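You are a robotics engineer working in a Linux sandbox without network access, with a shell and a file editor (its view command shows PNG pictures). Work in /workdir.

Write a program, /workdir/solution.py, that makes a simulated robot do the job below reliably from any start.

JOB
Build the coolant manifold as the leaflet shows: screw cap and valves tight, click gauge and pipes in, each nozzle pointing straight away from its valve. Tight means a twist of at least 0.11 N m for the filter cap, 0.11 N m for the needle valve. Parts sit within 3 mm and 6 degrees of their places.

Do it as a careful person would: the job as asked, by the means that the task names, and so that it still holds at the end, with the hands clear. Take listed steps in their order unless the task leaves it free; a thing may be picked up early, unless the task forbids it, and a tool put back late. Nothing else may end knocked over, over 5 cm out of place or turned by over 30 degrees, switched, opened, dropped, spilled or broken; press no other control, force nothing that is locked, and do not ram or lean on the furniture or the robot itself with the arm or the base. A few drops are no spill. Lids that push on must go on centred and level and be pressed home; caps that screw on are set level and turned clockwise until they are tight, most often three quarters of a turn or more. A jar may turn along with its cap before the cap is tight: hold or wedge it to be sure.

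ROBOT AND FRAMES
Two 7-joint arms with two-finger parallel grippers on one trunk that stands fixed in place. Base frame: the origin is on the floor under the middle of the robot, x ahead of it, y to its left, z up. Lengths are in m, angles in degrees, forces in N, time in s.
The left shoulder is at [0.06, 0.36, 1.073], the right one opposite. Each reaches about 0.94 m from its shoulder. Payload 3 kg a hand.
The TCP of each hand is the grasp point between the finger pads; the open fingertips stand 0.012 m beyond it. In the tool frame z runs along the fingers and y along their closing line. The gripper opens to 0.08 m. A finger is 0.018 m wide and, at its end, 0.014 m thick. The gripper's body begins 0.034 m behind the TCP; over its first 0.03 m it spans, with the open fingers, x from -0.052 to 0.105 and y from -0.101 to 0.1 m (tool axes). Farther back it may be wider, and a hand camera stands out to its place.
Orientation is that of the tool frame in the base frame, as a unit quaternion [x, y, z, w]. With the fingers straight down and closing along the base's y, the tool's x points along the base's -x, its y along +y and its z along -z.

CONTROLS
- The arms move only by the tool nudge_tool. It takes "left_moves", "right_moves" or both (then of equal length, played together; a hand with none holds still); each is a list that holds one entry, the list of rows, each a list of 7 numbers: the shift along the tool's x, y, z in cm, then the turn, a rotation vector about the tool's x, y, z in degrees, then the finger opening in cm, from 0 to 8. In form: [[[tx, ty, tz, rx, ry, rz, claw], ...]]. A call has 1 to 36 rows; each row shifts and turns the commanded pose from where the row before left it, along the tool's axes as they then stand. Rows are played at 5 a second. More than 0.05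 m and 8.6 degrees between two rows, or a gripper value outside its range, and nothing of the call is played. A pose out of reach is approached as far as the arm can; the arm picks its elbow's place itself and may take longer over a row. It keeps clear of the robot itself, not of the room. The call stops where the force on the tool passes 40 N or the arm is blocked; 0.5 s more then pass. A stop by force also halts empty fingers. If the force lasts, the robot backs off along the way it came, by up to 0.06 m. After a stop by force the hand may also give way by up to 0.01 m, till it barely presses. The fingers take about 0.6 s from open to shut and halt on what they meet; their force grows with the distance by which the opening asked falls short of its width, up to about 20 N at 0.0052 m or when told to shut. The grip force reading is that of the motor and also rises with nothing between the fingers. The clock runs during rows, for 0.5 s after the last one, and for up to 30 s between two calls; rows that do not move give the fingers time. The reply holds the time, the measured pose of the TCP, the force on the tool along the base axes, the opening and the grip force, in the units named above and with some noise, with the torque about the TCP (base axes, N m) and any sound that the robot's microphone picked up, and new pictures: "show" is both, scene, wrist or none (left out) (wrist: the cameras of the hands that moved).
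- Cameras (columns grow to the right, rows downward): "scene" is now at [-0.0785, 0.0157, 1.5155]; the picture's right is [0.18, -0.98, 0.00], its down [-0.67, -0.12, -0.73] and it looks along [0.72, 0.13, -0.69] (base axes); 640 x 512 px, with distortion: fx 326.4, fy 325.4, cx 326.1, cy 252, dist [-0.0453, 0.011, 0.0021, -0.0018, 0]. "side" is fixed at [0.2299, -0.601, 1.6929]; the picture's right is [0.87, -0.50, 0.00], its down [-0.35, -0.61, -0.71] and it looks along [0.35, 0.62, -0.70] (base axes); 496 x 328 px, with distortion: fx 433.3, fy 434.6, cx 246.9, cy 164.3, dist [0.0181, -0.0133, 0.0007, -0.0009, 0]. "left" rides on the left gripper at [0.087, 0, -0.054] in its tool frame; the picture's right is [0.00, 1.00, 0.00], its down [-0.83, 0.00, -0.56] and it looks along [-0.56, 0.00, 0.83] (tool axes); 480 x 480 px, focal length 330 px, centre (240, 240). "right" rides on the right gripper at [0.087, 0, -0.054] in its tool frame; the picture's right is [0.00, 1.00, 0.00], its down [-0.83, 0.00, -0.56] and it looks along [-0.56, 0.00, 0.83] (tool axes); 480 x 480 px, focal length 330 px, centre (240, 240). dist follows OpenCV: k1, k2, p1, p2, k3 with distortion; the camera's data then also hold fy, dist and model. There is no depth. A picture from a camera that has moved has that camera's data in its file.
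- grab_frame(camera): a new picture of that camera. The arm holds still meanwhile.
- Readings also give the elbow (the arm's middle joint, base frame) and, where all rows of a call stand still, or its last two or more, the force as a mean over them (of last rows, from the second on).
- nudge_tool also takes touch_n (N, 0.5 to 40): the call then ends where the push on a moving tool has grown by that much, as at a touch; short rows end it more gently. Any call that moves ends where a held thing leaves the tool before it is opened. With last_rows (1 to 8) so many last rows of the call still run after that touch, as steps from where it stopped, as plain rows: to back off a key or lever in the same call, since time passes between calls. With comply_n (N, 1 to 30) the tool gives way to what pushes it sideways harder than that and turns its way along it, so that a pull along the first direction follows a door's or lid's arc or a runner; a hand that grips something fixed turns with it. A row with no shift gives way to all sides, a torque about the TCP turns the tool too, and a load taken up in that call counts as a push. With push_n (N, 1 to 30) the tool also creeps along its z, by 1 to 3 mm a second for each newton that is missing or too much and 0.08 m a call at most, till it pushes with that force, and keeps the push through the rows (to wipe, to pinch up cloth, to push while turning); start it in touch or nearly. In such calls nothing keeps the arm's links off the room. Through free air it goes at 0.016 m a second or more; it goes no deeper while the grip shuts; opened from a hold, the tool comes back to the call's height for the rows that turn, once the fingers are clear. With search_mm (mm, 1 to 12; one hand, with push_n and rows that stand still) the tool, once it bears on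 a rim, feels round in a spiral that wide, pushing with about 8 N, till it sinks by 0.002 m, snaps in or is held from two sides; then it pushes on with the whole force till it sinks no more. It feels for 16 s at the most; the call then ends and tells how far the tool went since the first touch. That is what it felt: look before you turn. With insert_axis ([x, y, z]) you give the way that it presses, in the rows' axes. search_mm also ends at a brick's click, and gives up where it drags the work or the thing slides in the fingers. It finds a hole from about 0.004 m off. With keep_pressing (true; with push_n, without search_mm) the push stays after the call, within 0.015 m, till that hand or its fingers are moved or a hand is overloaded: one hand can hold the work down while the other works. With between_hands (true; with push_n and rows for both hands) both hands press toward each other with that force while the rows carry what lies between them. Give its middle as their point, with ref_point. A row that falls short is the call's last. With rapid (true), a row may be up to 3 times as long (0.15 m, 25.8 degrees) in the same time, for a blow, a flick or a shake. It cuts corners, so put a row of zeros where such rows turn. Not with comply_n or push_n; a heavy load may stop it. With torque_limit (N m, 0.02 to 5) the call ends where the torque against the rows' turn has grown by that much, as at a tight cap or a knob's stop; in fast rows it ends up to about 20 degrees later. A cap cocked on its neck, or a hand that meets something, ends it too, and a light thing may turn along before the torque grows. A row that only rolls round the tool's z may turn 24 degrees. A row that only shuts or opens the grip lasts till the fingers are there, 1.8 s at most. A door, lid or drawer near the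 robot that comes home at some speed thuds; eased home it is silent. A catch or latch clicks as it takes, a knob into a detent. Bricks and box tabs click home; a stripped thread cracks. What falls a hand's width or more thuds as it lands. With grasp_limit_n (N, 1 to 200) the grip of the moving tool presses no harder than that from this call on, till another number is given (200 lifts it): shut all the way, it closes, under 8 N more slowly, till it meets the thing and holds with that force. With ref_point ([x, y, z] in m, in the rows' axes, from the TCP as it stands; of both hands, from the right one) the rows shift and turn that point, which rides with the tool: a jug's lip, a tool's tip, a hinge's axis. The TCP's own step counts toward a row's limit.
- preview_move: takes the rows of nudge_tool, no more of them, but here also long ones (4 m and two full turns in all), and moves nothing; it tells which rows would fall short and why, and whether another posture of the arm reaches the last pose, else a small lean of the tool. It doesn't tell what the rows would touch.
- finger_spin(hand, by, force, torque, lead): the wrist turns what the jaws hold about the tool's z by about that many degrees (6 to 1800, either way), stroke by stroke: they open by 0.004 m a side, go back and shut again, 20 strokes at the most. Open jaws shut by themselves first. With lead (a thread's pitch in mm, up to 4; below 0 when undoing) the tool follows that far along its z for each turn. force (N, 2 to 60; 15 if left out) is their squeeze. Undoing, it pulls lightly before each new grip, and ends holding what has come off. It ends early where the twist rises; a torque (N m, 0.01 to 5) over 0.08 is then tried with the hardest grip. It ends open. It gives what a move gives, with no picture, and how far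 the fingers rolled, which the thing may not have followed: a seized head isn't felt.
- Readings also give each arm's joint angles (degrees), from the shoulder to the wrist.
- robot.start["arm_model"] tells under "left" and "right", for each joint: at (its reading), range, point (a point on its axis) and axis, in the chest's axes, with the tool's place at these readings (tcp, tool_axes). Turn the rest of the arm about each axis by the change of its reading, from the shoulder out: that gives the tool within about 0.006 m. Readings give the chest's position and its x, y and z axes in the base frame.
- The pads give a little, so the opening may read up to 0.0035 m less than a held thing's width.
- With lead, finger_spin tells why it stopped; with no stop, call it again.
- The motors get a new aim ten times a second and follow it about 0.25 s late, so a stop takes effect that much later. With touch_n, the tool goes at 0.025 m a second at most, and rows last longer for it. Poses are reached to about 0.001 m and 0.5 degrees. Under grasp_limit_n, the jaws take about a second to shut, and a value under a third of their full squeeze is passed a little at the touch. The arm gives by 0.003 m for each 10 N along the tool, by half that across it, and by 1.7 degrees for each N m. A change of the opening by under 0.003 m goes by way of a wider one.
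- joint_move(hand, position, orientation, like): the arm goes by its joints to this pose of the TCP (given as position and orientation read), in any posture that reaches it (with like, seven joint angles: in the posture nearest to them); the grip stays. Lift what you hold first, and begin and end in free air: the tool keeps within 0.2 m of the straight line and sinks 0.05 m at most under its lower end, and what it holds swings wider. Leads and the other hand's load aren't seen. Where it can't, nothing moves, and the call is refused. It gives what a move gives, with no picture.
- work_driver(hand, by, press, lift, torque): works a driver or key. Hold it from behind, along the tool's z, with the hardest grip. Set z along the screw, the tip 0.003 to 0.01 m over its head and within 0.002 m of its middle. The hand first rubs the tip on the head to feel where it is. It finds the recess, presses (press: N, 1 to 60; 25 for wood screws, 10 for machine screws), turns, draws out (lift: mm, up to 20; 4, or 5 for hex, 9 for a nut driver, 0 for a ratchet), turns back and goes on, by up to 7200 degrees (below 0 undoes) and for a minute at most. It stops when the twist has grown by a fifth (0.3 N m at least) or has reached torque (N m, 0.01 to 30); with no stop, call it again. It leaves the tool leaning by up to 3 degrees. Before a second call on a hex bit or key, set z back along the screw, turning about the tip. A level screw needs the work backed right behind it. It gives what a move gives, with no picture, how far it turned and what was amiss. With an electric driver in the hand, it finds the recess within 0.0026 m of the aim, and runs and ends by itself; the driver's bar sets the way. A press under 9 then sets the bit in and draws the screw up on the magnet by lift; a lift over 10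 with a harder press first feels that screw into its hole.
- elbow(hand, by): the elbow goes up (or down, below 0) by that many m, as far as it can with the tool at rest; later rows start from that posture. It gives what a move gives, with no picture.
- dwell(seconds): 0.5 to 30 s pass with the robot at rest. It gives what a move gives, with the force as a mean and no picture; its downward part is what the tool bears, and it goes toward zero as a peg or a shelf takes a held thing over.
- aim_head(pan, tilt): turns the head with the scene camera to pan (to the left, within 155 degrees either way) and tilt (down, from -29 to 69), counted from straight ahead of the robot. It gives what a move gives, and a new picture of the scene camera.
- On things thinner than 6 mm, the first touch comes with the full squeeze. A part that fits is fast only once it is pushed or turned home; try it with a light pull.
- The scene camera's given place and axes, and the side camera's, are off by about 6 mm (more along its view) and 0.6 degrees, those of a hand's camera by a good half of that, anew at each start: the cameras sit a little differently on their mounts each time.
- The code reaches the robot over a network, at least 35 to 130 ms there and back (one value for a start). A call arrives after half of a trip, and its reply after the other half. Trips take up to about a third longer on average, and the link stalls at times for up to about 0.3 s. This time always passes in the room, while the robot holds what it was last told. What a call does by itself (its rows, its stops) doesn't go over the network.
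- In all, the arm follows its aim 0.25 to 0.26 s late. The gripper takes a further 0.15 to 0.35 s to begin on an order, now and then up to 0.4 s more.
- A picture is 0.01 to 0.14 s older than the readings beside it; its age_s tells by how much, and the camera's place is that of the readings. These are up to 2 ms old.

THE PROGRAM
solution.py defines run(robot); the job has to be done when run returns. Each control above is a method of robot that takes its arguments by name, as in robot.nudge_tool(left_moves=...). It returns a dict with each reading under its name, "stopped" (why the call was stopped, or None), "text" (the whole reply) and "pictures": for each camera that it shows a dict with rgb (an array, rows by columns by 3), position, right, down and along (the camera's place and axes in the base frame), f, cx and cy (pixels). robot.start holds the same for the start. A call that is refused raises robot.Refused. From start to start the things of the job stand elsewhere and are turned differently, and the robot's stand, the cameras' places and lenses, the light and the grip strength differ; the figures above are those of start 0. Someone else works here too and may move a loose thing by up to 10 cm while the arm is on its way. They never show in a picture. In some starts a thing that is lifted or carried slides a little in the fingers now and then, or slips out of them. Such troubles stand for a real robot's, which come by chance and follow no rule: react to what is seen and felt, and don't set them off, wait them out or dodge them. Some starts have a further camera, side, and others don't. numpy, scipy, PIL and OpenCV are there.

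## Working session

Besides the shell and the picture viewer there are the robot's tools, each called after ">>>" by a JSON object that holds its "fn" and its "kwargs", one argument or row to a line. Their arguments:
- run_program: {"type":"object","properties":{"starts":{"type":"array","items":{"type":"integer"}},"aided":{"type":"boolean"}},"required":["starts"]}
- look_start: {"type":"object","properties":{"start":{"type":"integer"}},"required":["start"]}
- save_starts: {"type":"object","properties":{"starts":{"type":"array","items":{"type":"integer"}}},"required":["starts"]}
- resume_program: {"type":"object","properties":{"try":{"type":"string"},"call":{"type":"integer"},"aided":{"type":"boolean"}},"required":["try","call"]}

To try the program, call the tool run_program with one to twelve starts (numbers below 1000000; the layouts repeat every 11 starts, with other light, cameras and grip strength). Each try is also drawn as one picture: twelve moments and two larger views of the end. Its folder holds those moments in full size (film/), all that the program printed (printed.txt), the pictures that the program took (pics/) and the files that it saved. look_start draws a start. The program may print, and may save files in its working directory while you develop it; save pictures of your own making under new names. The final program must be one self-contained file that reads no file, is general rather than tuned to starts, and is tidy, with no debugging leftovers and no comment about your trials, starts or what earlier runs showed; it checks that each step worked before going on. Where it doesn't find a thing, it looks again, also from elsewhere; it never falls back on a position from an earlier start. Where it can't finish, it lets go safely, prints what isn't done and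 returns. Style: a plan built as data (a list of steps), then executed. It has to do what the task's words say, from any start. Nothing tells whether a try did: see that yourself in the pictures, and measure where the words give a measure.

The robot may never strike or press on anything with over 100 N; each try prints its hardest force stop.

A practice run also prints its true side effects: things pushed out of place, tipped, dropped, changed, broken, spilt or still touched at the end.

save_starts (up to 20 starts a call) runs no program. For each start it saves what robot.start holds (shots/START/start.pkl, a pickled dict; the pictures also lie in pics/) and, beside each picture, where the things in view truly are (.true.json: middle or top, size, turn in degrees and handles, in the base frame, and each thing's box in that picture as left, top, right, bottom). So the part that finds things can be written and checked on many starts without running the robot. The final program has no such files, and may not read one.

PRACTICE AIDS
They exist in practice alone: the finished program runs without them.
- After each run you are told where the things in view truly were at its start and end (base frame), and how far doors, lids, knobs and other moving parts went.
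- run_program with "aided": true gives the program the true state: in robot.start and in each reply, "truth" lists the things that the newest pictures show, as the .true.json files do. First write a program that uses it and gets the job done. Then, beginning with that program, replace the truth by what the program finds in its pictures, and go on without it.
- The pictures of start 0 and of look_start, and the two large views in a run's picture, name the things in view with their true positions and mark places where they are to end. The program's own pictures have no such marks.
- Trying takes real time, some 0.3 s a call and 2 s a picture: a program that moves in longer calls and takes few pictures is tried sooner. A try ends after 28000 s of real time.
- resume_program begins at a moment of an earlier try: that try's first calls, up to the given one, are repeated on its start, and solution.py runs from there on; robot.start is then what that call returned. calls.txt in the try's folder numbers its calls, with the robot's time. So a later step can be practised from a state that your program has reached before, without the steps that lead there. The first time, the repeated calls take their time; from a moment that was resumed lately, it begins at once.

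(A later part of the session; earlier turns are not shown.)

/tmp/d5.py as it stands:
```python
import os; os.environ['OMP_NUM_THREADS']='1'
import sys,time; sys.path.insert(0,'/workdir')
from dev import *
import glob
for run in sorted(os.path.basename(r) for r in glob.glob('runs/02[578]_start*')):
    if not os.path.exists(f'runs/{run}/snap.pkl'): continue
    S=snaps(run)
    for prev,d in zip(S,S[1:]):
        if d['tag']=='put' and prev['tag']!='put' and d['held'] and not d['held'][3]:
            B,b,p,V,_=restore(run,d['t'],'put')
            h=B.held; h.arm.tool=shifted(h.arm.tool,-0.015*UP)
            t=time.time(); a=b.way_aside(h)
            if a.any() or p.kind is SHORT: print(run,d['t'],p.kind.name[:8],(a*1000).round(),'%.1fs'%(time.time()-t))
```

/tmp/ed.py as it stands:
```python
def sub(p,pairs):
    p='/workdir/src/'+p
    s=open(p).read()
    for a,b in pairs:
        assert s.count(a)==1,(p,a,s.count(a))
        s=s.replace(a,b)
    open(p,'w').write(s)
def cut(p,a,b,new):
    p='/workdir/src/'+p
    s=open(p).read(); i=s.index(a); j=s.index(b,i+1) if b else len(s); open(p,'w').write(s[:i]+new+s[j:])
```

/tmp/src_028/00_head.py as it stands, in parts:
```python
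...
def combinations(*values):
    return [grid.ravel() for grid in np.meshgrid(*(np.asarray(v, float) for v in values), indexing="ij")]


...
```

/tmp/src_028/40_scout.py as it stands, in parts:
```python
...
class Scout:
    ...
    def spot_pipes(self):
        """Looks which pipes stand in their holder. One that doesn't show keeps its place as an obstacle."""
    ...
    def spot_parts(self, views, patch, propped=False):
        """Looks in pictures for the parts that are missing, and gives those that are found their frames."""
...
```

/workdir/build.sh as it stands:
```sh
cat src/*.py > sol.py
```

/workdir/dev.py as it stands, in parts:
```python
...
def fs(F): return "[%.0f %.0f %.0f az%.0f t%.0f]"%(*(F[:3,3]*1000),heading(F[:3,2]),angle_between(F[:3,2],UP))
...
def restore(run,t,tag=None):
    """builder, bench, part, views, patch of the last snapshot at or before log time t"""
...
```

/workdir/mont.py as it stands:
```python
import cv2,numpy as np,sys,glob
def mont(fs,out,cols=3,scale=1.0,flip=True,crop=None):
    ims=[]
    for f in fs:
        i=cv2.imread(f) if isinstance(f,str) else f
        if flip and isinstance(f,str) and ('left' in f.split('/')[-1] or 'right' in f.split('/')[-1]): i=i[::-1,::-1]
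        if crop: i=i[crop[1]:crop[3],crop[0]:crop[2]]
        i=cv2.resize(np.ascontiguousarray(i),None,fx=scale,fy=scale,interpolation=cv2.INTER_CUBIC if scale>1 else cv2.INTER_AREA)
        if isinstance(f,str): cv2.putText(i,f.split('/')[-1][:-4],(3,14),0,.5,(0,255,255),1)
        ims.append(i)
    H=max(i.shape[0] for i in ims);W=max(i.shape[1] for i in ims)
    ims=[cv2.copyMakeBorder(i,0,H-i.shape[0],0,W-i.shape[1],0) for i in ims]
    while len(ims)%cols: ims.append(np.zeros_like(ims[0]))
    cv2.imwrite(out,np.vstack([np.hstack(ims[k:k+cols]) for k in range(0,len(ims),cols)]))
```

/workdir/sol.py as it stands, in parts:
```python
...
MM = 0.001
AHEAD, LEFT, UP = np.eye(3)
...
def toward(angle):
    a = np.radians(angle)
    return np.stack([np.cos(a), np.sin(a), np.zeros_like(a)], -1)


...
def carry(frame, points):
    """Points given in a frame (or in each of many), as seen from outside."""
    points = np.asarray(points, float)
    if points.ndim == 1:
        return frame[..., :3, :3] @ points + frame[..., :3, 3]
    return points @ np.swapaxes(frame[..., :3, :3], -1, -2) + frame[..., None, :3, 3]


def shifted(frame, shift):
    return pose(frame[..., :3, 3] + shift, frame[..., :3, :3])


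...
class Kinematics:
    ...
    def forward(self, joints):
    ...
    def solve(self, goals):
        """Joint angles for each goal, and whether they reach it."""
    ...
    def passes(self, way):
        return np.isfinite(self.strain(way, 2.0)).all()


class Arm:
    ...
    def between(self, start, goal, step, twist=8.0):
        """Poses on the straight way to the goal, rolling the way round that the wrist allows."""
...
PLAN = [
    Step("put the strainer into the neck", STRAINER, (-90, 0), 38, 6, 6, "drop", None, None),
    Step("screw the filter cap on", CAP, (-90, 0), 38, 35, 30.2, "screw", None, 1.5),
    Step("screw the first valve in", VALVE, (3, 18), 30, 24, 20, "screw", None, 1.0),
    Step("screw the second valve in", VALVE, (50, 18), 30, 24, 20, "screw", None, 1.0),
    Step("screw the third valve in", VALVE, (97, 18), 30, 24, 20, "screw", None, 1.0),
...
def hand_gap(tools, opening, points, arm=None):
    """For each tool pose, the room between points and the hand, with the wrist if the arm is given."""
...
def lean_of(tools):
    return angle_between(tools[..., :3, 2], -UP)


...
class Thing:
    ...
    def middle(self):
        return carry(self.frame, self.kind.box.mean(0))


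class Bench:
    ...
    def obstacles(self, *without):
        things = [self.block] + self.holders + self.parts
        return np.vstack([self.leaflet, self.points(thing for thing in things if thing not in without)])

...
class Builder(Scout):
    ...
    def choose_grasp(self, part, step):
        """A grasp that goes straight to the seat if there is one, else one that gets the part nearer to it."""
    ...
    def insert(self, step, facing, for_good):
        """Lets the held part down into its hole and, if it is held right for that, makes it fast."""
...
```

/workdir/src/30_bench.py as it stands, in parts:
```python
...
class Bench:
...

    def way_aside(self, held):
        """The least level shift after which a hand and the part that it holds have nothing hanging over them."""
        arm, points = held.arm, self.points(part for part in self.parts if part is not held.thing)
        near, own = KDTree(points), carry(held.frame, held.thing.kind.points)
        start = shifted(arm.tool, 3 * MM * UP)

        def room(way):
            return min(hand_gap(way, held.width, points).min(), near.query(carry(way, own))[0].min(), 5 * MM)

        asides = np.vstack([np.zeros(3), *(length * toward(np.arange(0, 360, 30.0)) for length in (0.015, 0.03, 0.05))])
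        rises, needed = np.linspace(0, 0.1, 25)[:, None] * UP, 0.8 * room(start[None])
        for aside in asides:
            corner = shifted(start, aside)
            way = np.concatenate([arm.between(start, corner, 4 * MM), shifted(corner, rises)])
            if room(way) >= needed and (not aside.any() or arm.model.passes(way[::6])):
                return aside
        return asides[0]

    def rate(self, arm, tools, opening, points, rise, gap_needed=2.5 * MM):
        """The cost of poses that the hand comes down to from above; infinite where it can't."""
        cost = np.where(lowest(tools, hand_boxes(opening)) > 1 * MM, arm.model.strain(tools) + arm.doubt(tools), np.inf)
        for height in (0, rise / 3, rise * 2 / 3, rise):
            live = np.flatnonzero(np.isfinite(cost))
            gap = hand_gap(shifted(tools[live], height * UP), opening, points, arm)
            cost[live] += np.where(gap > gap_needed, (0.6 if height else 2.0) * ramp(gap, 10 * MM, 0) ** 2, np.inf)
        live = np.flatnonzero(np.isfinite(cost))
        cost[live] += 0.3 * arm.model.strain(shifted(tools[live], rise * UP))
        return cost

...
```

```bash
cd /workdir; cat > /tmp/d6.py <<'EOF'
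import os; os.environ['OMP_NUM_THREADS']='1'
import sys,time,re; sys.path.insert(0,'/workdir')
from dev import *
import glob
np.set_printoptions(precision=3,suppress=True,linewidth=160)
for t in (316,429,469,510):
    B,b,p,V,_=restore('028_start146',t,'take')
    g=B.choose_grasp(p,PLAN[6]); j,ok,pts=g.arm.model.solve(g.tool[None])
    print(t,g.cost,lean_of(g.tool),j.round(),'z',pts[0,:,2],'wrist',pts[0,4],'elbow',pts[0,3])
    P=b.obstacles(p); seg=np.linspace(pts[0,3],pts[0,4],20); d=np.linalg.norm(P[:,None]-seg,axis=2); i,k=np.unravel_index(d.argmin(),d.shape); print('  nearest',d.min(),P[i],k)
for jj in ([46,67,-32,94,41,-32,-179],[44,66,-27,92,48,-32,-187]):
    pts=g.arm.model.forward(np.array([jj],float))[1]; print(pts[0,3:]); seg=np.linspace(pts[0,3],pts[0,4],20); d=np.linalg.norm(P[:,None]-seg,axis=2); i,k=np.unravel_index(d.argmin(),d.shape); print('  nearest',d.min(),P[i],k)
B,b,p,V,_=restore('028_start155',442,'put'); h=B.held; arm=h.arm; arm.tool=shifted(arm.tool,-.015*UP)
points=b.points(q for q in b.parts if q is not p); own=carry(h.frame,p.kind.points)
way=shifted(arm.tool,np.linspace(0,.1,25)[:,None]*UP)
print((hand_gap(way,h.width,points)*1000).round()); print((KDTree(points).query(carry(way,own))[0].min(1)*1000).round())
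EOF
python /tmp/d6.py 2>&1 | tail -70; ls runs/028_start146 runs/028_start146/film
```

```text
316 20.39634179964909 65.14244293700274 [[  59.   84.  -57.   97.   10.  -25. -122.]] z [1.073 1.073 1.105 1.06  0.853 0.853 0.843] wrist [ 0.592 -0.242  0.853] elbow [ 0.282 -0.121  1.06 ]
  nearest 0.07647719536205003 [ 0.603 -0.281  0.788] 19
429 27.306165933467835 65.1431889007436 [[  61.   86.  -61.   98.    6.  -23. -114.]] z [1.073 1.073 1.093 1.053 0.864 0.864 0.843] wrist [ 0.596 -0.242  0.864] elbow [ 0.275 -0.115  1.053]
  nearest 0.08587606096819118 [ 0.608 -0.279  0.788] 19
469 32.936543829745744 65.16057972445141 [[  62.   87.  -62.   98.    4.  -22. -112.]] z [1.073 1.073 1.09  1.051 0.867 0.867 0.843] wrist [ 0.596 -0.242  0.867] elbow [ 0.274 -0.114  1.051]
  nearest 0.08845139535395838 [ 0.608 -0.279  0.788] 19
510 38.51660311978266 65.16291967669788 [[  62.   87.  -62.   98.    4.  -22. -111.]] z [1.073 1.073 1.089 1.05  0.869 0.869 0.843] wrist [ 0.597 -0.242  0.869] elbow [ 0.273 -0.114  1.05 ]
  nearest 0.08972054049850979 [ 0.608 -0.279  0.788] 19
[[ 0.312 -0.162  1.132]
 [ 0.585 -0.175  0.85 ]
 [ 0.585 -0.175  0.85 ]
 [ 0.718 -0.182  0.89 ]]
  nearest 0.12292050827095578 [ 0.606 -0.278  0.787] 19
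[[ 0.315 -0.166  1.134]
 [ 0.583 -0.151  0.848]
 [ 0.583 -0.151  0.848]
 [ 0.714 -0.175  0.885]]
  nearest 0.14046963929736922 [ 0.663 -0.065  0.77 ] 19
[20. 20. 20. 19. 18. 19. 20. 21. 23. 25. 28. 31. 31. 31. 31. 31. 31. 31. 31. 31. 31. 32. 33. 34. 35.]
[1. 1. 2. 0. 1. 2. 3. 2. 3. 1. 3. 2. 2. 1. 0. 1. 1. 1. 1. 2. 1. 1. 1. 1. 3.]
runs/028_start146:
calls.txt
dump.pkl
film
film.png
log.txt
pics
printed.txt
snap.pkl
solution.py

runs/028_start146/film:
00_0s.png
01_20s.png
02_51s.png
03_94s.png
04_124s.png
05_156s.png
06_201s.png
07_258s.png
08_334s.png
09_443s.png
10_551s.png
11_675s.png
```

```bash
cd /workdir; cat > /tmp/e.py <<'EOF'
exec(open('/workdir/ed.py').read())
cut('30_bench.py',"    def way_aside(","    def rate(",'''    def way_aside(self, held):
        """The least level shift after which a hand and the part that it holds can rise clear of the other parts."""
        arm, points = held.arm, self.points(part for part in self.parts if part is not held.thing)
        near, own = KDTree(points), carry(held.frame, held.thing.kind.points)

        def room(way):
            return min(hand_gap(way, held.width, points).min(), near.query(carry(way, own))[0].min(), 5 * MM)

        start, rises = shifted(arm.tool, 3 * MM * UP), np.linspace(0, 0.1, 25)[:, None] * UP
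        asides = [np.zeros(3), *(length * way for length in (0.015, 0.03, 0.05) for way in toward(np.arange(12) * 30.0))]
        for aside in asides:
            level, upward = arm.between(start, shifted(start, aside), 4 * MM), shifted(start, aside + rises)
            if room(level) > room(start[None]) - 1.5 * MM and room(upward) > 3 * MM and arm.model.passes(upward[:12:4]):
                return aside
        return asides[0]

''')
EOF
python /tmp/e.py; sh build.sh; sed -i 's/if a.any() or p.kind is SHORT/if a.any()/' /tmp/d5.py; python /tmp/d5.py 2>&1 | tail -30
```

```text
027_start132 1673 short no [-13.   7.   0.] 0.2s
028_start140 337 short no [-15.   0.   0.] 0.1s
028_start144 410 short no [-13.  -8.   0.] 0.3s
028_start146 521 short no [ 0. 50.  0.] 0.4s
028_start155 442 short no [-30.   0.   0.] 0.3s
```

```bash
cd /workdir; cat > /tmp/e.py <<'EOF'
exec(open('/workdir/ed.py').read())
cut('30_bench.py',"    def way_aside(","    def rate(",'''    def way_aside(self, held):
        """The least level shift after which a hand and the part that it holds can rise clear of the other parts."""
        arm, own = held.arm, carry(held.frame, held.thing.kind.points)
        around, parts = self.obstacles(held.thing), self.obstacles(held.thing, self.block, *self.holders)

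        def rubbing(way, points):
            touching = (KDTree(points).query(carry(way, own))[0] < 3 * MM).sum(1)
            return np.max(touching + 10 * (hand_gap(way, held.width, points) < 1 * MM))

        start, rises = shifted(arm.tool, 3 * MM * UP), np.linspace(0, 0.1, 25)[:, None] * UP
        length, way = combinations((0.015, 0.03, 0.05), np.arange(0, 360, 30))
        for aside in [np.zeros(3), *length[:, None] * toward(way)]:
            level, upward = arm.between(start, shifted(start, aside), 4 * MM), shifted(start, aside + rises)
            if (not rubbing(upward, parts) and rubbing(level, around) <= rubbing(start[None], around) + 4
                    and arm.model.passes(upward[:12:4])):
                return aside
        return np.zeros(3)

''')
EOF
python /tmp/e.py; sh build.sh; grep -n "def combinations" -A4 src/00_head.py; python /tmp/d5.py 2>&1 | tail -30
```

```text
100:def combinations(*values):
101-    return [grid.ravel() for grid in np.meshgrid(*(np.asarray(v, float) for v in values), indexing="ij")]
102-
103-
104-def angle_between(a, b):
027_start132 1673 short no [-7. 13.  0.] 0.1s
028_start140 337 short no [-15.   0.   0.] 0.1s
028_start144 410 short no [15.  0.  0.] 0.1s
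028_start146 521 short no [-25. -43.   0.] 0.5s
```

```bash
cd /workdir; cat sol.py hook2.py > solution.py; python -c "import ast;ast.parse(open('solution.py').read())"
```

```text
(no output)
```

>>> {"fn": "run_program", "kwargs": {
  "starts": [140,144,146,155]
}}

```text
start 140: the program ran to its end; ended at 605 s after 272 calls; force stops 0; side effects: none; picture: runs/029_start140/film.png
truly, at the start (base frame, m): manifold block middle [0.735, 0.112, 0.759], turned -99.0 degrees; gauze strainer middle [0.58, 0.16, 0.764], turned -31.0 degrees; filter cap middle [0.631, -0.125, 0.756], turned 101.0 degrees; pressure gauge middle [0.813, 0.533, 0.766], turned -103.0 degrees; needle valve middle [0.609, 0.224, 0.758], turned -111.0 degrees; short nozzle pipe middle [0.783, -0.192, 0.784], turned 41.0 degrees; needle valve middle [0.83, 0.175, 0.758], turned 66.0 degrees; middle nozzle pipe middle [0.755, -0.227, 0.797], turned 67.0 degrees; needle valve middle [0.627, 0.491, 0.758], turned -131.0 degrees; tall nozzle pipe middle [0.82, -0.146, 0.809], turned 52.0 degrees; pipe holder middle [0.767, -0.174, 0.753], turned -128.0 degrees; valve holder middle [0.715, 0.41, 0.75], turned -90.0 degrees
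truly, at the end (base frame, m): manifold block middle [0.75, 0.025, 0.759], turned 165.0 degrees; gauze strainer middle [0.58, 0.16, 0.764], turned -31.0 degrees; filter cap middle [0.631, -0.125, 0.756], turned 101.0 degrees; pressure gauge middle [0.813, 0.533, 0.766], turned -103.0 degrees; needle valve middle [0.609, 0.224, 0.758], turned -111.0 degrees; short nozzle pipe middle [0.742, 0.069, 0.788], turned 166.0 degrees; needle valve middle [0.83, 0.175, 0.758], turned 66.0 degrees; middle nozzle pipe middle [0.756, -0.227, 0.796], turned 67.0 degrees; needle valve middle [0.627, 0.491, 0.758], turned -131.0 degrees; tall nozzle pipe middle [0.821, -0.147, 0.809], turned 52.0 degrees
  setback: practice drop
  setback: practice drop
OK

start 144: the program ran to its end; ended at 1344 s after 620 calls; force stops 0; side effects: none; picture: runs/029_start144/film.png
truly, at the start (base frame, m): manifold block middle [0.714, 0.155, 0.759], turned 162.0 degrees; gauze strainer middle [0.703, -0.018, 0.764], turned 169.0 degrees; filter cap middle [0.666, -0.261, 0.756], turned 76.0 degrees; pressure gauge middle [0.677, 0.57, 0.766], turned 41.0 degrees; needle valve middle [0.592, 0.494, 0.758], turned -171.0 degrees; short nozzle pipe middle [0.895, -0.091, 0.784], turned 60.0 degrees; needle valve middle [0.622, 0.323, 0.758], turned -34.0 degrees; middle nozzle pipe middle [0.88, -0.133, 0.797], turned 85.0 degrees; needle valve middle [0.737, 0.554, 0.758], turned -68.0 degrees; tall nozzle pipe middle [0.917, -0.036, 0.809], turned 70.0 degrees; valve holder middle [0.715, 0.41, 0.75], turned -90.0 degrees
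truly, at the end (base frame, m): manifold block middle [0.714, 0.155, 0.759], turned 162.0 degrees; gauze strainer middle [0.703, -0.018, 0.764], turned 169.0 degrees; filter cap middle [0.666, -0.261, 0.756], turned 76.0 degrees; pressure gauge middle [0.677, 0.57, 0.766], turned 41.0 degrees; needle valve middle [0.592, 0.494, 0.758], turned -171.0 degrees; short nozzle pipe middle [0.904, -0.143, 0.769], turned -164.0 degrees; needle valve middle [0.622, 0.323, 0.758], turned -34.0 degrees; middle nozzle pipe middle [0.94, -0.156, 0.747], turned 125.0 degrees; needle valve middle [0.737, 0.554, 0.758], turned -68.0 degrees; tall nozzle pipe middle [0.916, -0.038, 0.809], turned 68.0 degrees
  setback: practice drop
  setback: practice drop
  setback: there was no way to take the short nozzle pipe
  setback: there was no way to take the short nozzle pipe
  setback: there was no way to take the short nozzle pipe
  setback: there was no way to take the short nozzle pipe
  setback: there was no way to take the short nozzle pipe
  setback: there was no way to take the short nozzle pipe
  setback: there was no way to take the short nozzle pipe
  setback: there was no way to take the short nozzle pipe
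  setback: there was no way to take the short nozzle pipe
  setback: there was no way to take the short nozzle pipe
  setback: there was no way to take the short nozzle pipe
  setback: there was no way to take the short nozzle pipe
  setback: there was no way to take the short nozzle pipe
FAILED

start 146: the program ran to its end; ended at 384 s after 203 calls; force stops 0; side effects: none; picture: runs/029_start146/film.png
truly, at the start (base frame, m): manifold block middle [0.8, 0.18, 0.759], turned 31.0 degrees; gauze strainer middle [0.607, -0.288, 0.764], turned 23.0 degrees; filter cap middle [0.677, -0.052, 0.756], turned -157.0 degrees; pressure gauge middle [0.741, 0.487, 0.754], turned 16.0 degrees; needle valve middle [0.618, 0.167, 0.758], turned 151.0 degrees; short nozzle pipe middle [0.824, -0.15, 0.784], turned 60.0 degrees; needle valve middle [0.721, 0.015, 0.758], turned -173.0 degrees; middle nozzle pipe middle [0.809, -0.192, 0.797], turned 85.0 degrees; needle valve middle [0.838, 0.422, 0.758], turned -77.0 degrees; tall nozzle pipe middle [0.845, -0.094, 0.809], turned 70.0 degrees; valve holder middle [0.669, 0.435, 0.75], turned -105.0 degrees
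truly, at the end (base frame, m): manifold block middle [0.739, 0.101, 0.759], turned -166.0 degrees; gauze strainer middle [0.607, -0.288, 0.764], turned 23.0 degrees; filter cap middle [0.677, -0.052, 0.756], turned -157.0 degrees; pressure gauge middle [0.741, 0.487, 0.754], turned 16.0 degrees; needle valve middle [0.618, 0.167, 0.758], turned 151.0 degrees; short nozzle pipe middle [0.711, 0.137, 0.788], turned -167.0 degrees; needle valve middle [0.721, 0.015, 0.758], turned -173.0 degrees; middle nozzle pipe middle [0.809, -0.192, 0.796], turned 85.0 degrees; needle valve middle [0.838, 0.422, 0.758], turned -77.0 degrees; tall nozzle pipe middle [0.845, -0.094, 0.809], turned 70.0 degrees
  setback: practice drop
  setback: practice drop
  setback: practice drop
OK

start 155: the program ran to its end; ended at 794 s after 380 calls; force stops 0; side effects: none; picture: runs/029_start155/film.png
truly, at the start (base frame, m): manifold block middle [0.714, 0.155, 0.759], turned 162.0 degrees; gauze strainer middle [0.703, -0.018, 0.764], turned 169.0 degrees; filter cap middle [0.666, -0.261, 0.756], turned 77.0 degrees; pressure gauge middle [0.677, 0.57, 0.766], turned 41.0 degrees; needle valve middle [0.592, 0.494, 0.758], turned -171.0 degrees; short nozzle pipe middle [0.896, -0.091, 0.784], turned 60.0 degrees; needle valve middle [0.622, 0.323, 0.758], turned -34.0 degrees; middle nozzle pipe middle [0.88, -0.132, 0.797], turned 85.0 degrees; needle valve middle [0.737, 0.554, 0.758], turned -68.0 degrees; tall nozzle pipe middle [0.917, -0.035, 0.809], turned 70.0 degrees; valve holder middle [0.715, 0.41, 0.75], turned -90.0 degrees
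truly, at the end (base frame, m): manifold block middle [0.714, 0.155, 0.759], turned 162.0 degrees; gauze strainer middle [0.703, -0.018, 0.764], turned 169.0 degrees; filter cap middle [0.666, -0.261, 0.756], turned 77.0 degrees; pressure gauge middle [0.677, 0.57, 0.766], turned 41.0 degrees; needle valve middle [0.592, 0.494, 0.758], turned -171.0 degrees; short nozzle pipe middle [0.709, 0.2, 0.788], turned 162.0 degrees; needle valve middle [0.622, 0.323, 0.758], turned -34.0 degrees; middle nozzle pipe middle [0.638, -0.094, 0.749], turned -145.0 degrees; needle valve middle [0.737, 0.554, 0.758], turned -68.0 degrees; tall nozzle pipe middle [0.917, -0.036, 0.809], turned 70.0 degrees
  setback: practice drop
  setback: the fingers met something on their way down
  setback: the fingers met something on their way down
  setback: the fingers met something on their way down
  setback: the fingers met something on their way down
  setback: the fingers met something on their way down
  setback: the fingers met something on their way down
  setback: the fingers met something on their way down
  setback: the fingers met something on their way down
  setback: the fingers met something on their way down
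  setback: the fingers met something on their way down
OK
```

```bash
cd /workdir; cp final_solution.py solution.py; for s in 140 144 155; do echo == $s; grep -n "drag\|grasp\|closed\|SETBACK\|DROPPED\|PUSHED\|ONHOLDER\|set down\|aside\|carry" runs/029_start$s/log.txt | cut -c1-130 | head -36; done
```

```text
== 140
57:  80 carry 4.37 [734.9 27.5 759.0 y-15.0 t180.0] [732.6 99.2 759.0 y81.2 t180.0] 3
93: 144 grasp 2.37 right 19.9 True 0.0072
95: 153 closed 0.629 0.007 41.1 [0.5, 0.2, 0.0] 0.0127
96: 158 DROPPED short nozzle pipe 2 23 [758.1 -165.5 791.5 y-24.3 t0.3]
97: 158 SETBACK practice drop
127: 194 grasp 1.84 right 14.9 True 0.0072
129: 206 closed 0.689 0.0073 42.4 [0.7, 0.0, 0.0] 0.0156
130: 212 DROPPED short nozzle pipe 3 23 [747.5 -154.5 793.3 y-24.3 t0.0]
131: 212 SETBACK practice drop
154: 251 ONHOLDER [745.9 -153.5 775.5 y-79.0 t91.5] 9.46
155: 276 drag left [741.1 -149.9 786.9 y-29.1 t150.0] 0.0472 [-0.052, 0.03, 0.0]
185: 359 PUSHED [746.6 -154.7 774.5 y-77.5 t89.3]
194: 381 grasp 9.58 right 19.8 False 0.0072
198: 391 closed 0.442 0.0065 42 [-10.1, 0.2, -2.3] 7.62
199: 391 aside [0.015, 0.0, 0.0]
202: 399 set down [690.2 -411.6 752.6 y85.3 t89.9]
239: 468 grasp 3.68 right 31.3 False 0.0072
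243: 478 closed 0.598 0.0065 41.8 [3.6, -0.4, 0.4] 2.14
244: 478 aside [0.0, 0.0, 0.0]
285: 538 grasp 0.0252 left 4.71 True 0.0072
287: 545 closed 0.657 0.0073 41.7 [0.7, 0.2, 0.0] 0.0364
== 144
85: 120 grasp 3.46 right 39.8 True 0.0072
87: 130 closed 0.72 0.0068 44.5 [1.2, 0.0, 0.1] 0.0485
88: 134 DROPPED short nozzle pipe 1 28 [876.4 -80.4 792.6 y-18.5 t0.2]
89: 134 SETBACK practice drop
121: 172 grasp 3.02 right 34.7 True 0.0072
123: 187 closed 0.736 0.0071 43.7 [1.2, -0.0, 0.1] 0.0301
124: 191 DROPPED short nozzle pipe 2 27 [861.5 -79.2 793.0 y-6.7 t0.2]
125: 191 SETBACK practice drop
144: 233 drag right [871.9 -123.4 808.6 y15.2 t138.0] 0.0472 [-0.058, -0.0155, 0.0]
170: 279 SETBACK there was no way to take the short nozzle pipe
174: 296 drag right [867.2 -123.2 805.6 y-164.8 t138.0] 0.0472 [-0.0424, -0.0424, 0.0]
196: 344 SETBACK there was no way to take the short nozzle pipe
200: 361 drag right [866.9 -123.5 806.4 y-164.8 t138.0] 0.0472 [-0.0424, -0.0424, 0.0]
220: 405 SETBACK there was no way to take the short nozzle pipe
224: 418 drag right [867.5 -122.7 805.9 y15.2 t138.0] 0.0472 [-0.0424, -0.0424, 0.0]
304: 545 SETBACK there was no way to take the short nozzle pipe
310: 558 drag right [866.4 -123.9 806.4 y-164.8 t138.0] 0.0472 [-0.0424, -0.0424, 0.0]
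390: 667 SETBACK there was no way to take the short nozzle pipe
396: 681 drag right [866.8 -123.8 805.7 y15.2 t138.0] 0.0472 [-0.0424, -0.0424, 0.0]
418: 718 SETBACK there was no way to take the short nozzle pipe
422: 730 drag right [867.6 -122.5 805.7 y-164.8 t138.0] 0.0472 [-0.0424, -0.0424, 0.0]
442: 765 SETBACK there was no way to take the short nozzle pipe
446: 778 drag right [868.1 -122.9 804.8 y15.2 t138.0] 0.0472 [-0.0424, -0.0424, 0.0]
468: 816 SETBACK there was no way to take the short nozzle pipe
472: 828 drag right [867.9 -122.6 805.6 y-164.8 t138.0] 0.0472 [-0.0424, -0.0424, 0.0]
548: 941 SETBACK there was no way to take the short nozzle pipe
554: 957 drag right [866.7 -123.3 806.1 y15.2 t138.0] 0.0472 [-0.0424, -0.0424, 0.0]
632:1070 SETBACK there was no way to take the short nozzle pipe
638:1084 drag right [866.4 -124.3 806.9 y-164.8 t138.0] 0.0472 [-0.0424, -0.0424, 0.0]
662:1127 SETBACK there was no way to take the short nozzle pipe
666:1141 drag right [867.1 -122.9 805.9 y15.2 t138.0] 0.0472 [-0.0424, -0.0424, 0.0]
688:1187 SETBACK there was no way to take the short nozzle pipe
692:1200 drag right [867.5 -122.2 805.7 y-164.8 t138.0] 0.0472 [-0.0424, -0.0424, 0.0]
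714:1238 SETBACK there was no way to take the short nozzle pipe
== 155
83: 114 grasp 3.36 right 39.9 True 0.0072
85: 128 closed 0.733 0.0072 25.4 [0.6, -0.1, -0.1] 0.00177
86: 132 DROPPED short nozzle pipe 1 28 [875.8 -78.3 792.8 y-19.0 t0.1]
87: 132 SETBACK practice drop
126: 189 grasp 18.2 right 63.9 False 0.0072
130: 197 closed 0.401 0.0073 24.5 [-2.6, -1.2, -9.8] 16.1
131: 198 aside [0.0, 0.0, 0.0]
132: 203 set down [652.1 -108.4 788.4 y-119.7 t115.0]
170: 276 grasp 3.97 right 48.7 False 0.0072
172: 279 SETBACK the fingers met something on their way down
198: 327 grasp 4.33 left 27.9 False 0.0072
200: 333 SETBACK the fingers met something on their way down
218: 368 grasp 6.89 right 26.9 False 0.0072
220: 373 SETBACK the fingers met something on their way down
234: 399 grasp 11.2 right 44.5 False 0.0072
236: 402 SETBACK the fingers met something on their way down
258: 446 grasp 7.04 left 44.9 False 0.0072
260: 449 SETBACK the fingers met something on their way down
276: 476 grasp 11.2 left 27.1 False 0.0072
278: 479 SETBACK the fingers met something on their way down
294: 504 grasp 15.1 left 45.2 False 0.0072
296: 507 SETBACK the fingers met something on their way down
316: 534 grasp 13.6 right 27.1 False 0.0072
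318: 537 SETBACK the fingers met something on their way down
332: 556 grasp 18.2 right 44.9 False 0.0072
334: 558 SETBACK the fingers met something on their way down
352: 583 grasp 18.3 left 28.2 False 0.0072
354: 585 SETBACK the fingers met something on their way down
372: 613 grasp 21 left 43.9 False 0.0072
376: 623 closed 0.727 0.0068 25.3 [-0.2, 0.0, -1.6] 2.49
377: 623 aside [0.0, 0.0, 0.0]
418: 687 grasp 5.54e-09 left 0.398 True 0.0072
420: 695 closed 0.654 0.0074 24.5 [0.2, 0.2, -0.0] 0.00298
```

View /workdir/runs/029_start144/film.png

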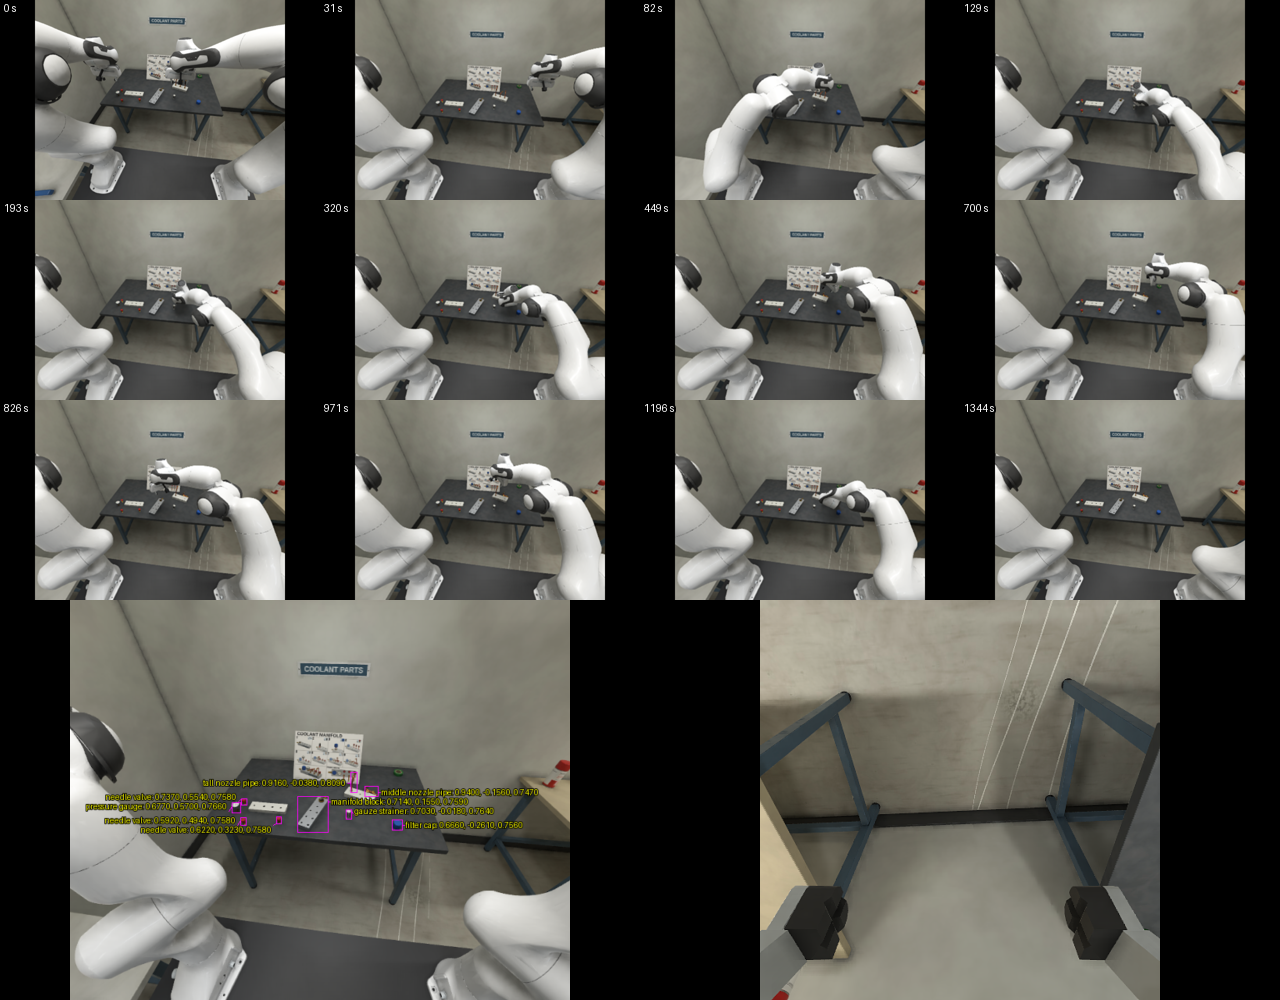

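```bash
cd /workdir; sed -n '/def see_part/,$p' src/40_scout.py
```

```text
    def see_part(self, part, views):
        """Measures a part near where it was; tells whether it is there."""
        kind, starts = part.kind, [part.frame]
        for view in () if part.upright else views:
            view.hide(self.bench.other_parts(part))
        if len(views) < 2:
            freedom = [5, 5, 0, 0, 0, 0 if part.upright and not kind.bent else 8]
        elif part.upright and not part.sunk:
            freedom = [5, 5, 0, 0, 0, 0]
        elif part.upright:
            freedom = [5, 5, 0.5, 0.5, 0.5, 8]
        else:
            freedom = [5, 5, 1.5, 3, 3, 8]
            starts += [part.frame @ pose(axes=turn(UP, roll)) for roll in (-15, 15, -30, 30, -45, 45) if kind.bent]
        frame, quality = max((fit_shape(kind.shape.above(part.sunk), start, views, freedom, reaches, pivot=kind.grip)
                              for start in starts for reaches in ((6, 4, 2, 1, 1), (2, 1, 1))), key=lambda fit: fit[1])
        log(kind.name, quality, frame, part.frame)
        if quality > GOOD_FIT:
            dial_shows = kind is GAUGE and part.upright
            part.frame = read_dial(frame, views, 0.5) if dial_shows else right_way_round(kind, frame, views)
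        return quality > GOOD_FIT

    def find_part(self, part):
        """Looks for a part round where it was, then all over the table."""
        searches = [lambda aside=aside: (self.sweep(aside, 0.36), self.front) for aside in (0, 50, -50)]
        if part.frame is not None:
            place = part.middle * [1, 1, 0] + (TABLE_Z + 0.02) * UP
            searches.insert(0, lambda: (self.look_at(place, 0.28, 3, off_plumb=30.0), Patch(pose(place), (0.22, 0.22))))
        part.step, part.fast = None, False
        for search in searches:
            views, patch = search()
            snap("find", self, part, views, patch)
            part.frame = None
            if not self.see_block(views) and any(view.sees(self.bench.block.middle) for view in views):
                self.spot_block(views, patch)
            self.spot_holders(views, patch)
            self.spot_pipes()
            self.spot_parts(views, patch, True)
            if part.frame is not None:
                return
        raise Setback("the %s is not to be found" % part.kind.name)
```

```bash
cd /workdir; sed -n '/def spot_holders/,/def see_part/p' src/40_scout.py | sed -n 1,75p; sed -n 144,172p runs/029_start144/log.txt | grep -v " go \|feel" | cut -c1-150; sed -n 132,172p runs/029_start155/log.txt | grep -v " go \|feel" | cut -c1-150
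```

```text
    def spot_holders(self, views, patch):
        """Finds the two holders; for choice, where they were."""
        bench = self.bench
        hits = [(quality, Thing(plate, frame)) for plate in (VALVE_HOLDER, PIPE_HOLDER)
                for frame, quality in find_plates(plate, plate.shape, views, patch)]
        for old in bench.holders:
            close = near_views(views, old.middle)
            frame, quality = fit_shape(old.kind.shape, old.frame, close, [2, 2, 0, 0, 0, 1], (2, 1, 1))
            hits.append((quality + 0.12, Thing(old.kind, frame)))
        found = []
        for quality, new in sorted(hits, key=lambda hit: -hit[0]):
            old = [holder for holder in bench.holders if holder.kind is new.kind]
            others = [plate for plate in [bench.block] + bench.holders if plate not in old]
            apart = box_gap(new.frame[None], new.kind.box * [0.8, 0.7, 2], bench.points(others))[0] > 0
            near = all(np.linalg.norm(holder.middle - new.middle) < 0.15 for holder in old)
            if quality > 0.62 and new.kind not in found and apart and near:
                found.append(new.kind)
                bench.holders = others[1:] + [new]

    def spot_pipes(self):
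        """Looks which pipes stand in their holder. One that doesn't show keeps its place as an obstacle."""
        pipes = [part for part in self.bench.parts
                 if part.kind.bent and not part.step and (part.frame is None or part.sunk)]
        for holder in self.bench.holders:
            if holder.kind is PIPE_HOLDER and any(pipe.frame is None for pipe in pipes):
                views = self.look_at(holder.middle + 0.05 * UP, 0.30, 2, off_plumb=45.0)
                frame, quality = fit_shape(PIPE_HOLDER.shape, holder.frame, views,
                                           [10, 10, 0, 0, 0, 4], (12, 8, 5, 3, 2, 1))
                holder.frame = frame if quality > 0.62 else holder.frame
                fits = find_pipes([pipe.kind for pipe in pipes], holder.frame, views)
                for pipe, (frame, quality) in zip(pipes, fits):
                    log(pipe.kind.name, quality, frame, pipe.frame)
                    if quality > GOOD_FIT:
                        pipe.frame, pipe.sunk = frame, 20 * MM

    def spot_parts(self, views, patch, propped=False):
        """Looks in pictures for the parts that are missing, and gives those that are found their frames."""
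        bench, hits = self.bench, []
        wanted = [part for part in bench.parts if part.frame is None]
        is_free = bench.vacancy(wanted)
        for view in views if propped and wanted else ():
            view.hide(bench.other_parts(*wanted))
        for kind in {part.kind: None for part in wanted}:
            hits += [(quality, frame, kind) for frame, quality in find_parts(kind, views, patch, is_free)]
            if propped:
                hits += [(quality - 0.12, frame, kind) for frame, quality in find_propped(kind, views, patch, is_free)]
        for quality, frame, kind in sorted(hits, key=lambda hit: -hit[0]):
            part = next((part for part in wanted if part.kind is kind), None)
            middle = carry(frame, PIPE_FOOT.ends[1].mean(0) if kind.bent else kind.points.mean(0))
            if part and quality > GOOD_FIT and bench.vacancy(wanted)(middle) and not bench.buried(kind, frame):
                log(kind.name, quality, frame, part.frame)
                part.frame = frame = right_way_round(kind, frame, near_views(views, middle))
                part.sunk = max(0.0, bench.floor(frame[:3, 3], 0.0) + TABLE_Z - frame[2, 3] - 1 * MM) * part.upright
                wanted.remove(part)

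    def see_part(self, part, views):
 233 drag right [871.9 -123.4 808.6 y15.2 t138.0] 0.0472 [-0.058, -0.0155, 0.0]
 256 elbow [32.0, 52.0, -22.0, 66.0, 20.0, 54.0, 54.0] 269
 257 ELBOW [27.0, 50.0, -14.0, 67.0, 12.0, 53.0, 58.0] None 270
 264 elbow [-3.0, 50.0, 22.0, 72.0, -24.0, 37.0, -140.0] 279
 265 ELBOW [5.0, 48.0, 11.0, 73.0, -10.0, 35.0, -147.0] None 280
 266 noblock 0
 270 elbow [41.0, 45.0, -27.0, 70.0, 22.0, 58.0, 54.0] 288
 272 ELBOW [36.0, 44.0, -19.0, 70.0, 15.0, 56.0, 57.0] None 289
 276 short nozzle pipe 0.139 [859.4 -132.1 745.9 y-65.4 t0.1] None
 276 middle nozzle pipe 0.177 [874.7 -80.1 746.1 y-132.3 t0.1] [856.5 -130.4 746.1 y-5.4 t0.3]
 276 tall nozzle pipe 0.7 [893.7 -28.5 745.9 y-21.5 t0.7] [894.9 -27.4 745.8 y-19.9 t0.6]
 279 short nozzle pipe 0.475 [875.0 -121.2 795.8 y-79.1 t140.3] None
 279 SETBACK there was no way to take the short nozzle pipe
 203 set down [652.1 -108.4 788.4 y-119.7 t115.0]
 217 elbow [-8.0, 66.0, 37.0, 66.0, -7.0, 88.0, -106.0] 232
 219 ELBOW [2.0, 61.0, 21.0, 66.0, 7.0, 88.0, -112.0] None 234
 220 held 0.455 0.401 [0.7, -0.1, -0.1] 0.491
 229 way out 0.025
 242 elbow [2.0, 29.0, 26.0, 101.0, -15.0, 54.0, -185.0] 260
 244 ELBOW [21.0, 26.0, 6.0, 101.0, -3.0, 53.0, -192.0] None 262
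 245 block 0.774 [700.0 157.8 740.0 y161.1 t0.0] [699.7 159.9 740.0 y161.7 t0.0]
 250 elbow [45.0, 42.0, -32.0, 78.0, 25.0, 54.0, 20.0] 270
 250 ELBOW [42.0, 41.0, -28.0, 79.0, 22.0, 54.0, 22.0] None 271
 255 short nozzle pipe 0.071 [874.4 -73.6 746.0 y64.8 t0.1] None
 255 middle nozzle pipe 0.0315 [853.8 -125.6 746.0 y70.4 t0.1] [857.1 -130.3 746.3 y-5.2 t0.2]
 255 tall nozzle pipe 0.556 [896.4 -26.9 746.0 y-20.5 t0.2] [896.4 -27.0 746.1 y-20.3 t0.1]
 259 short nozzle pipe 0.593 [663.1 -131.7 749.3 y-133.8 t93.0] None
 270 short nozzle pipe 0.571 [663.3 -130.7 751.6 y-133.0 t96.0] [663.1 -131.7 749.3 y-133.8 t93.0]
 272 elbow [62.0, 44.0, -31.0, 110.0, -50.0, 37.0, -57.0] 290
 274 ELBOW [58.0, 42.0, -26.0, 110.0, -54.0, 39.0, -55.0] None 291
 276 short nozzle pipe 0.627 [663.2 -130.6 751.7 y-133.4 t96.6] [663.3 -130.7 751.6 y-133.0 t96.0]
 276 grasp 3.97 right 48.7 False 0.0072
 279 SETBACK the fingers met something on their way down
```

```bash
cd /workdir; cat > /tmp/e.py <<'EOF'
exec(open('/workdir/ed.py').read())
sub('40_scout.py',[
('''        """Looks which pipes stand in their holder. One that doesn't show keeps its place as an obstacle."""
''','''        """Looks which pipes stand in their holder; returns those that stood there and no longer show."""
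        gone = []
'''),
('''                        pipe.frame, pipe.sunk = frame, 20 * MM
''','''                        pipe.frame, pipe.sunk = frame, 20 * MM
                    elif quality < 0.25 and pipe.frame is not None:
                        gone.append(pipe)
        return gone
'''),
('''            self.spot_pipes()
            self.spot_parts(views, patch, True)
''','''            gone = {pipe: pipe.frame for pipe in self.spot_pipes()}
            for pipe in gone:
                pipe.frame = None
            self.spot_parts(views, patch, True)
            for pipe, frame in gone.items():  # one that isn't found elsewhere keeps its place, as an obstacle
                pipe.frame = frame if pipe.frame is None else pipe.frame
'''),
])
EOF
python /tmp/e.py; sh build.sh; grep -h "^ *[0-9]* \(short\|middle\|tall\) nozzle pipe [0-9.]* \[[0-9. -]* 74[56]\.[0-9] .*\] \[[0-9. -]* 74[56]\.[0-9] y[0-9.-]* t[0-2]\.[0-9]\]" runs/02[5789]_*/log.txt | awk '{print int($5*10)/10}' | sort | uniq -c; grep "^ *[0-9]* \(short\|middle\|tall\) nozzle pipe 0\.[012][0-9]* \[[0-9. -]* 74[56]\.[0-9] .*\] \[[0-9. -]* 74[56]\.[0-9] y[0-9.-]* t[0-2]\.[0-9]\]" runs/02[5789]_*/log.txt | cut -d: -f1 | uniq -c
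```

```text
     12 0
     14 0.1
     10 0.4
     73 0.5
    157 0.6
    181 0.7
      9 0.8
      3 runs/028_start146/log.txt
      1 runs/028_start155/log.txt
     21 runs/029_start144/log.txt
      1 runs/029_start155/log.txt
```

```bash
cd /workdir; cat > /tmp/d7.py <<'EOF'
import os; os.environ['OMP_NUM_THREADS']='1'
import sys,time,re; sys.path.insert(0,'/workdir')
from dev import *
for run,t in (('029_start155',255),('029_start144',276),('029_start144',344)):
    B,b,p,V,patch=restore(run,t,'find')
    p.frame=None; m=b.parts[7]; m.frame=None
    B.spot_parts(V,patch,True)
    print(run,[(q.kind.name[:6],None if q.frame is None else (fs(q.frame),q.middle.round(3))) for q in (p,m)])
    if p.frame is not None:
        g=B.choose_grasp(p,PLAN[6]); print('  grasp',g and (g.cost,lean_of(g.tool)))
EOF
python /tmp/d7.py 2>&1 | tail
```

```text
029_start155 [('short ', ('[663 -132 749 az136 t93]', array([ 0.62 , -0.122,  0.747]))), ('middle', ('[592 -66 751 az-17 t93]', array([ 0.634, -0.102,  0.748])))]
  grasp (np.float64(6.562500008758547), np.float64(4.137940613747778e-05))
029_start144 [('short ', ('[875 -121 796 az2 t140]', array([ 0.904, -0.143,  0.769]))), ('middle', ('[892 -182 749 az52 t85]', array([ 0.94 , -0.155,  0.746])))]
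  grasp (np.float64(8.671077237927076), np.float64(35.00000000000008))
029_start144 [('short ', ('[875 -122 796 az3 t141]', array([ 0.903, -0.143,  0.77 ]))), ('middle', ('[892 -182 749 az52 t85]', array([ 0.94 , -0.155,  0.747])))]
  grasp (np.float64(8.818679543078186), np.float64(35.70958609714408))
```

```bash
cd /workdir; python final.py v; cp final_solution.py solution.py; cp solution.py /tmp/solution_030.py; rm -rf /tmp/src_030; cp -r src /tmp/src_030; python -c "import solution"; diff /tmp/solution_026.py solution.py | grep -c '^[<>]'; grep -n "way out\|open(\|pickle" solution.py
```

```text
2446 lines; 0 over 120

96
284:        """An upright pose high above the table, on the way out to a goal."""
```

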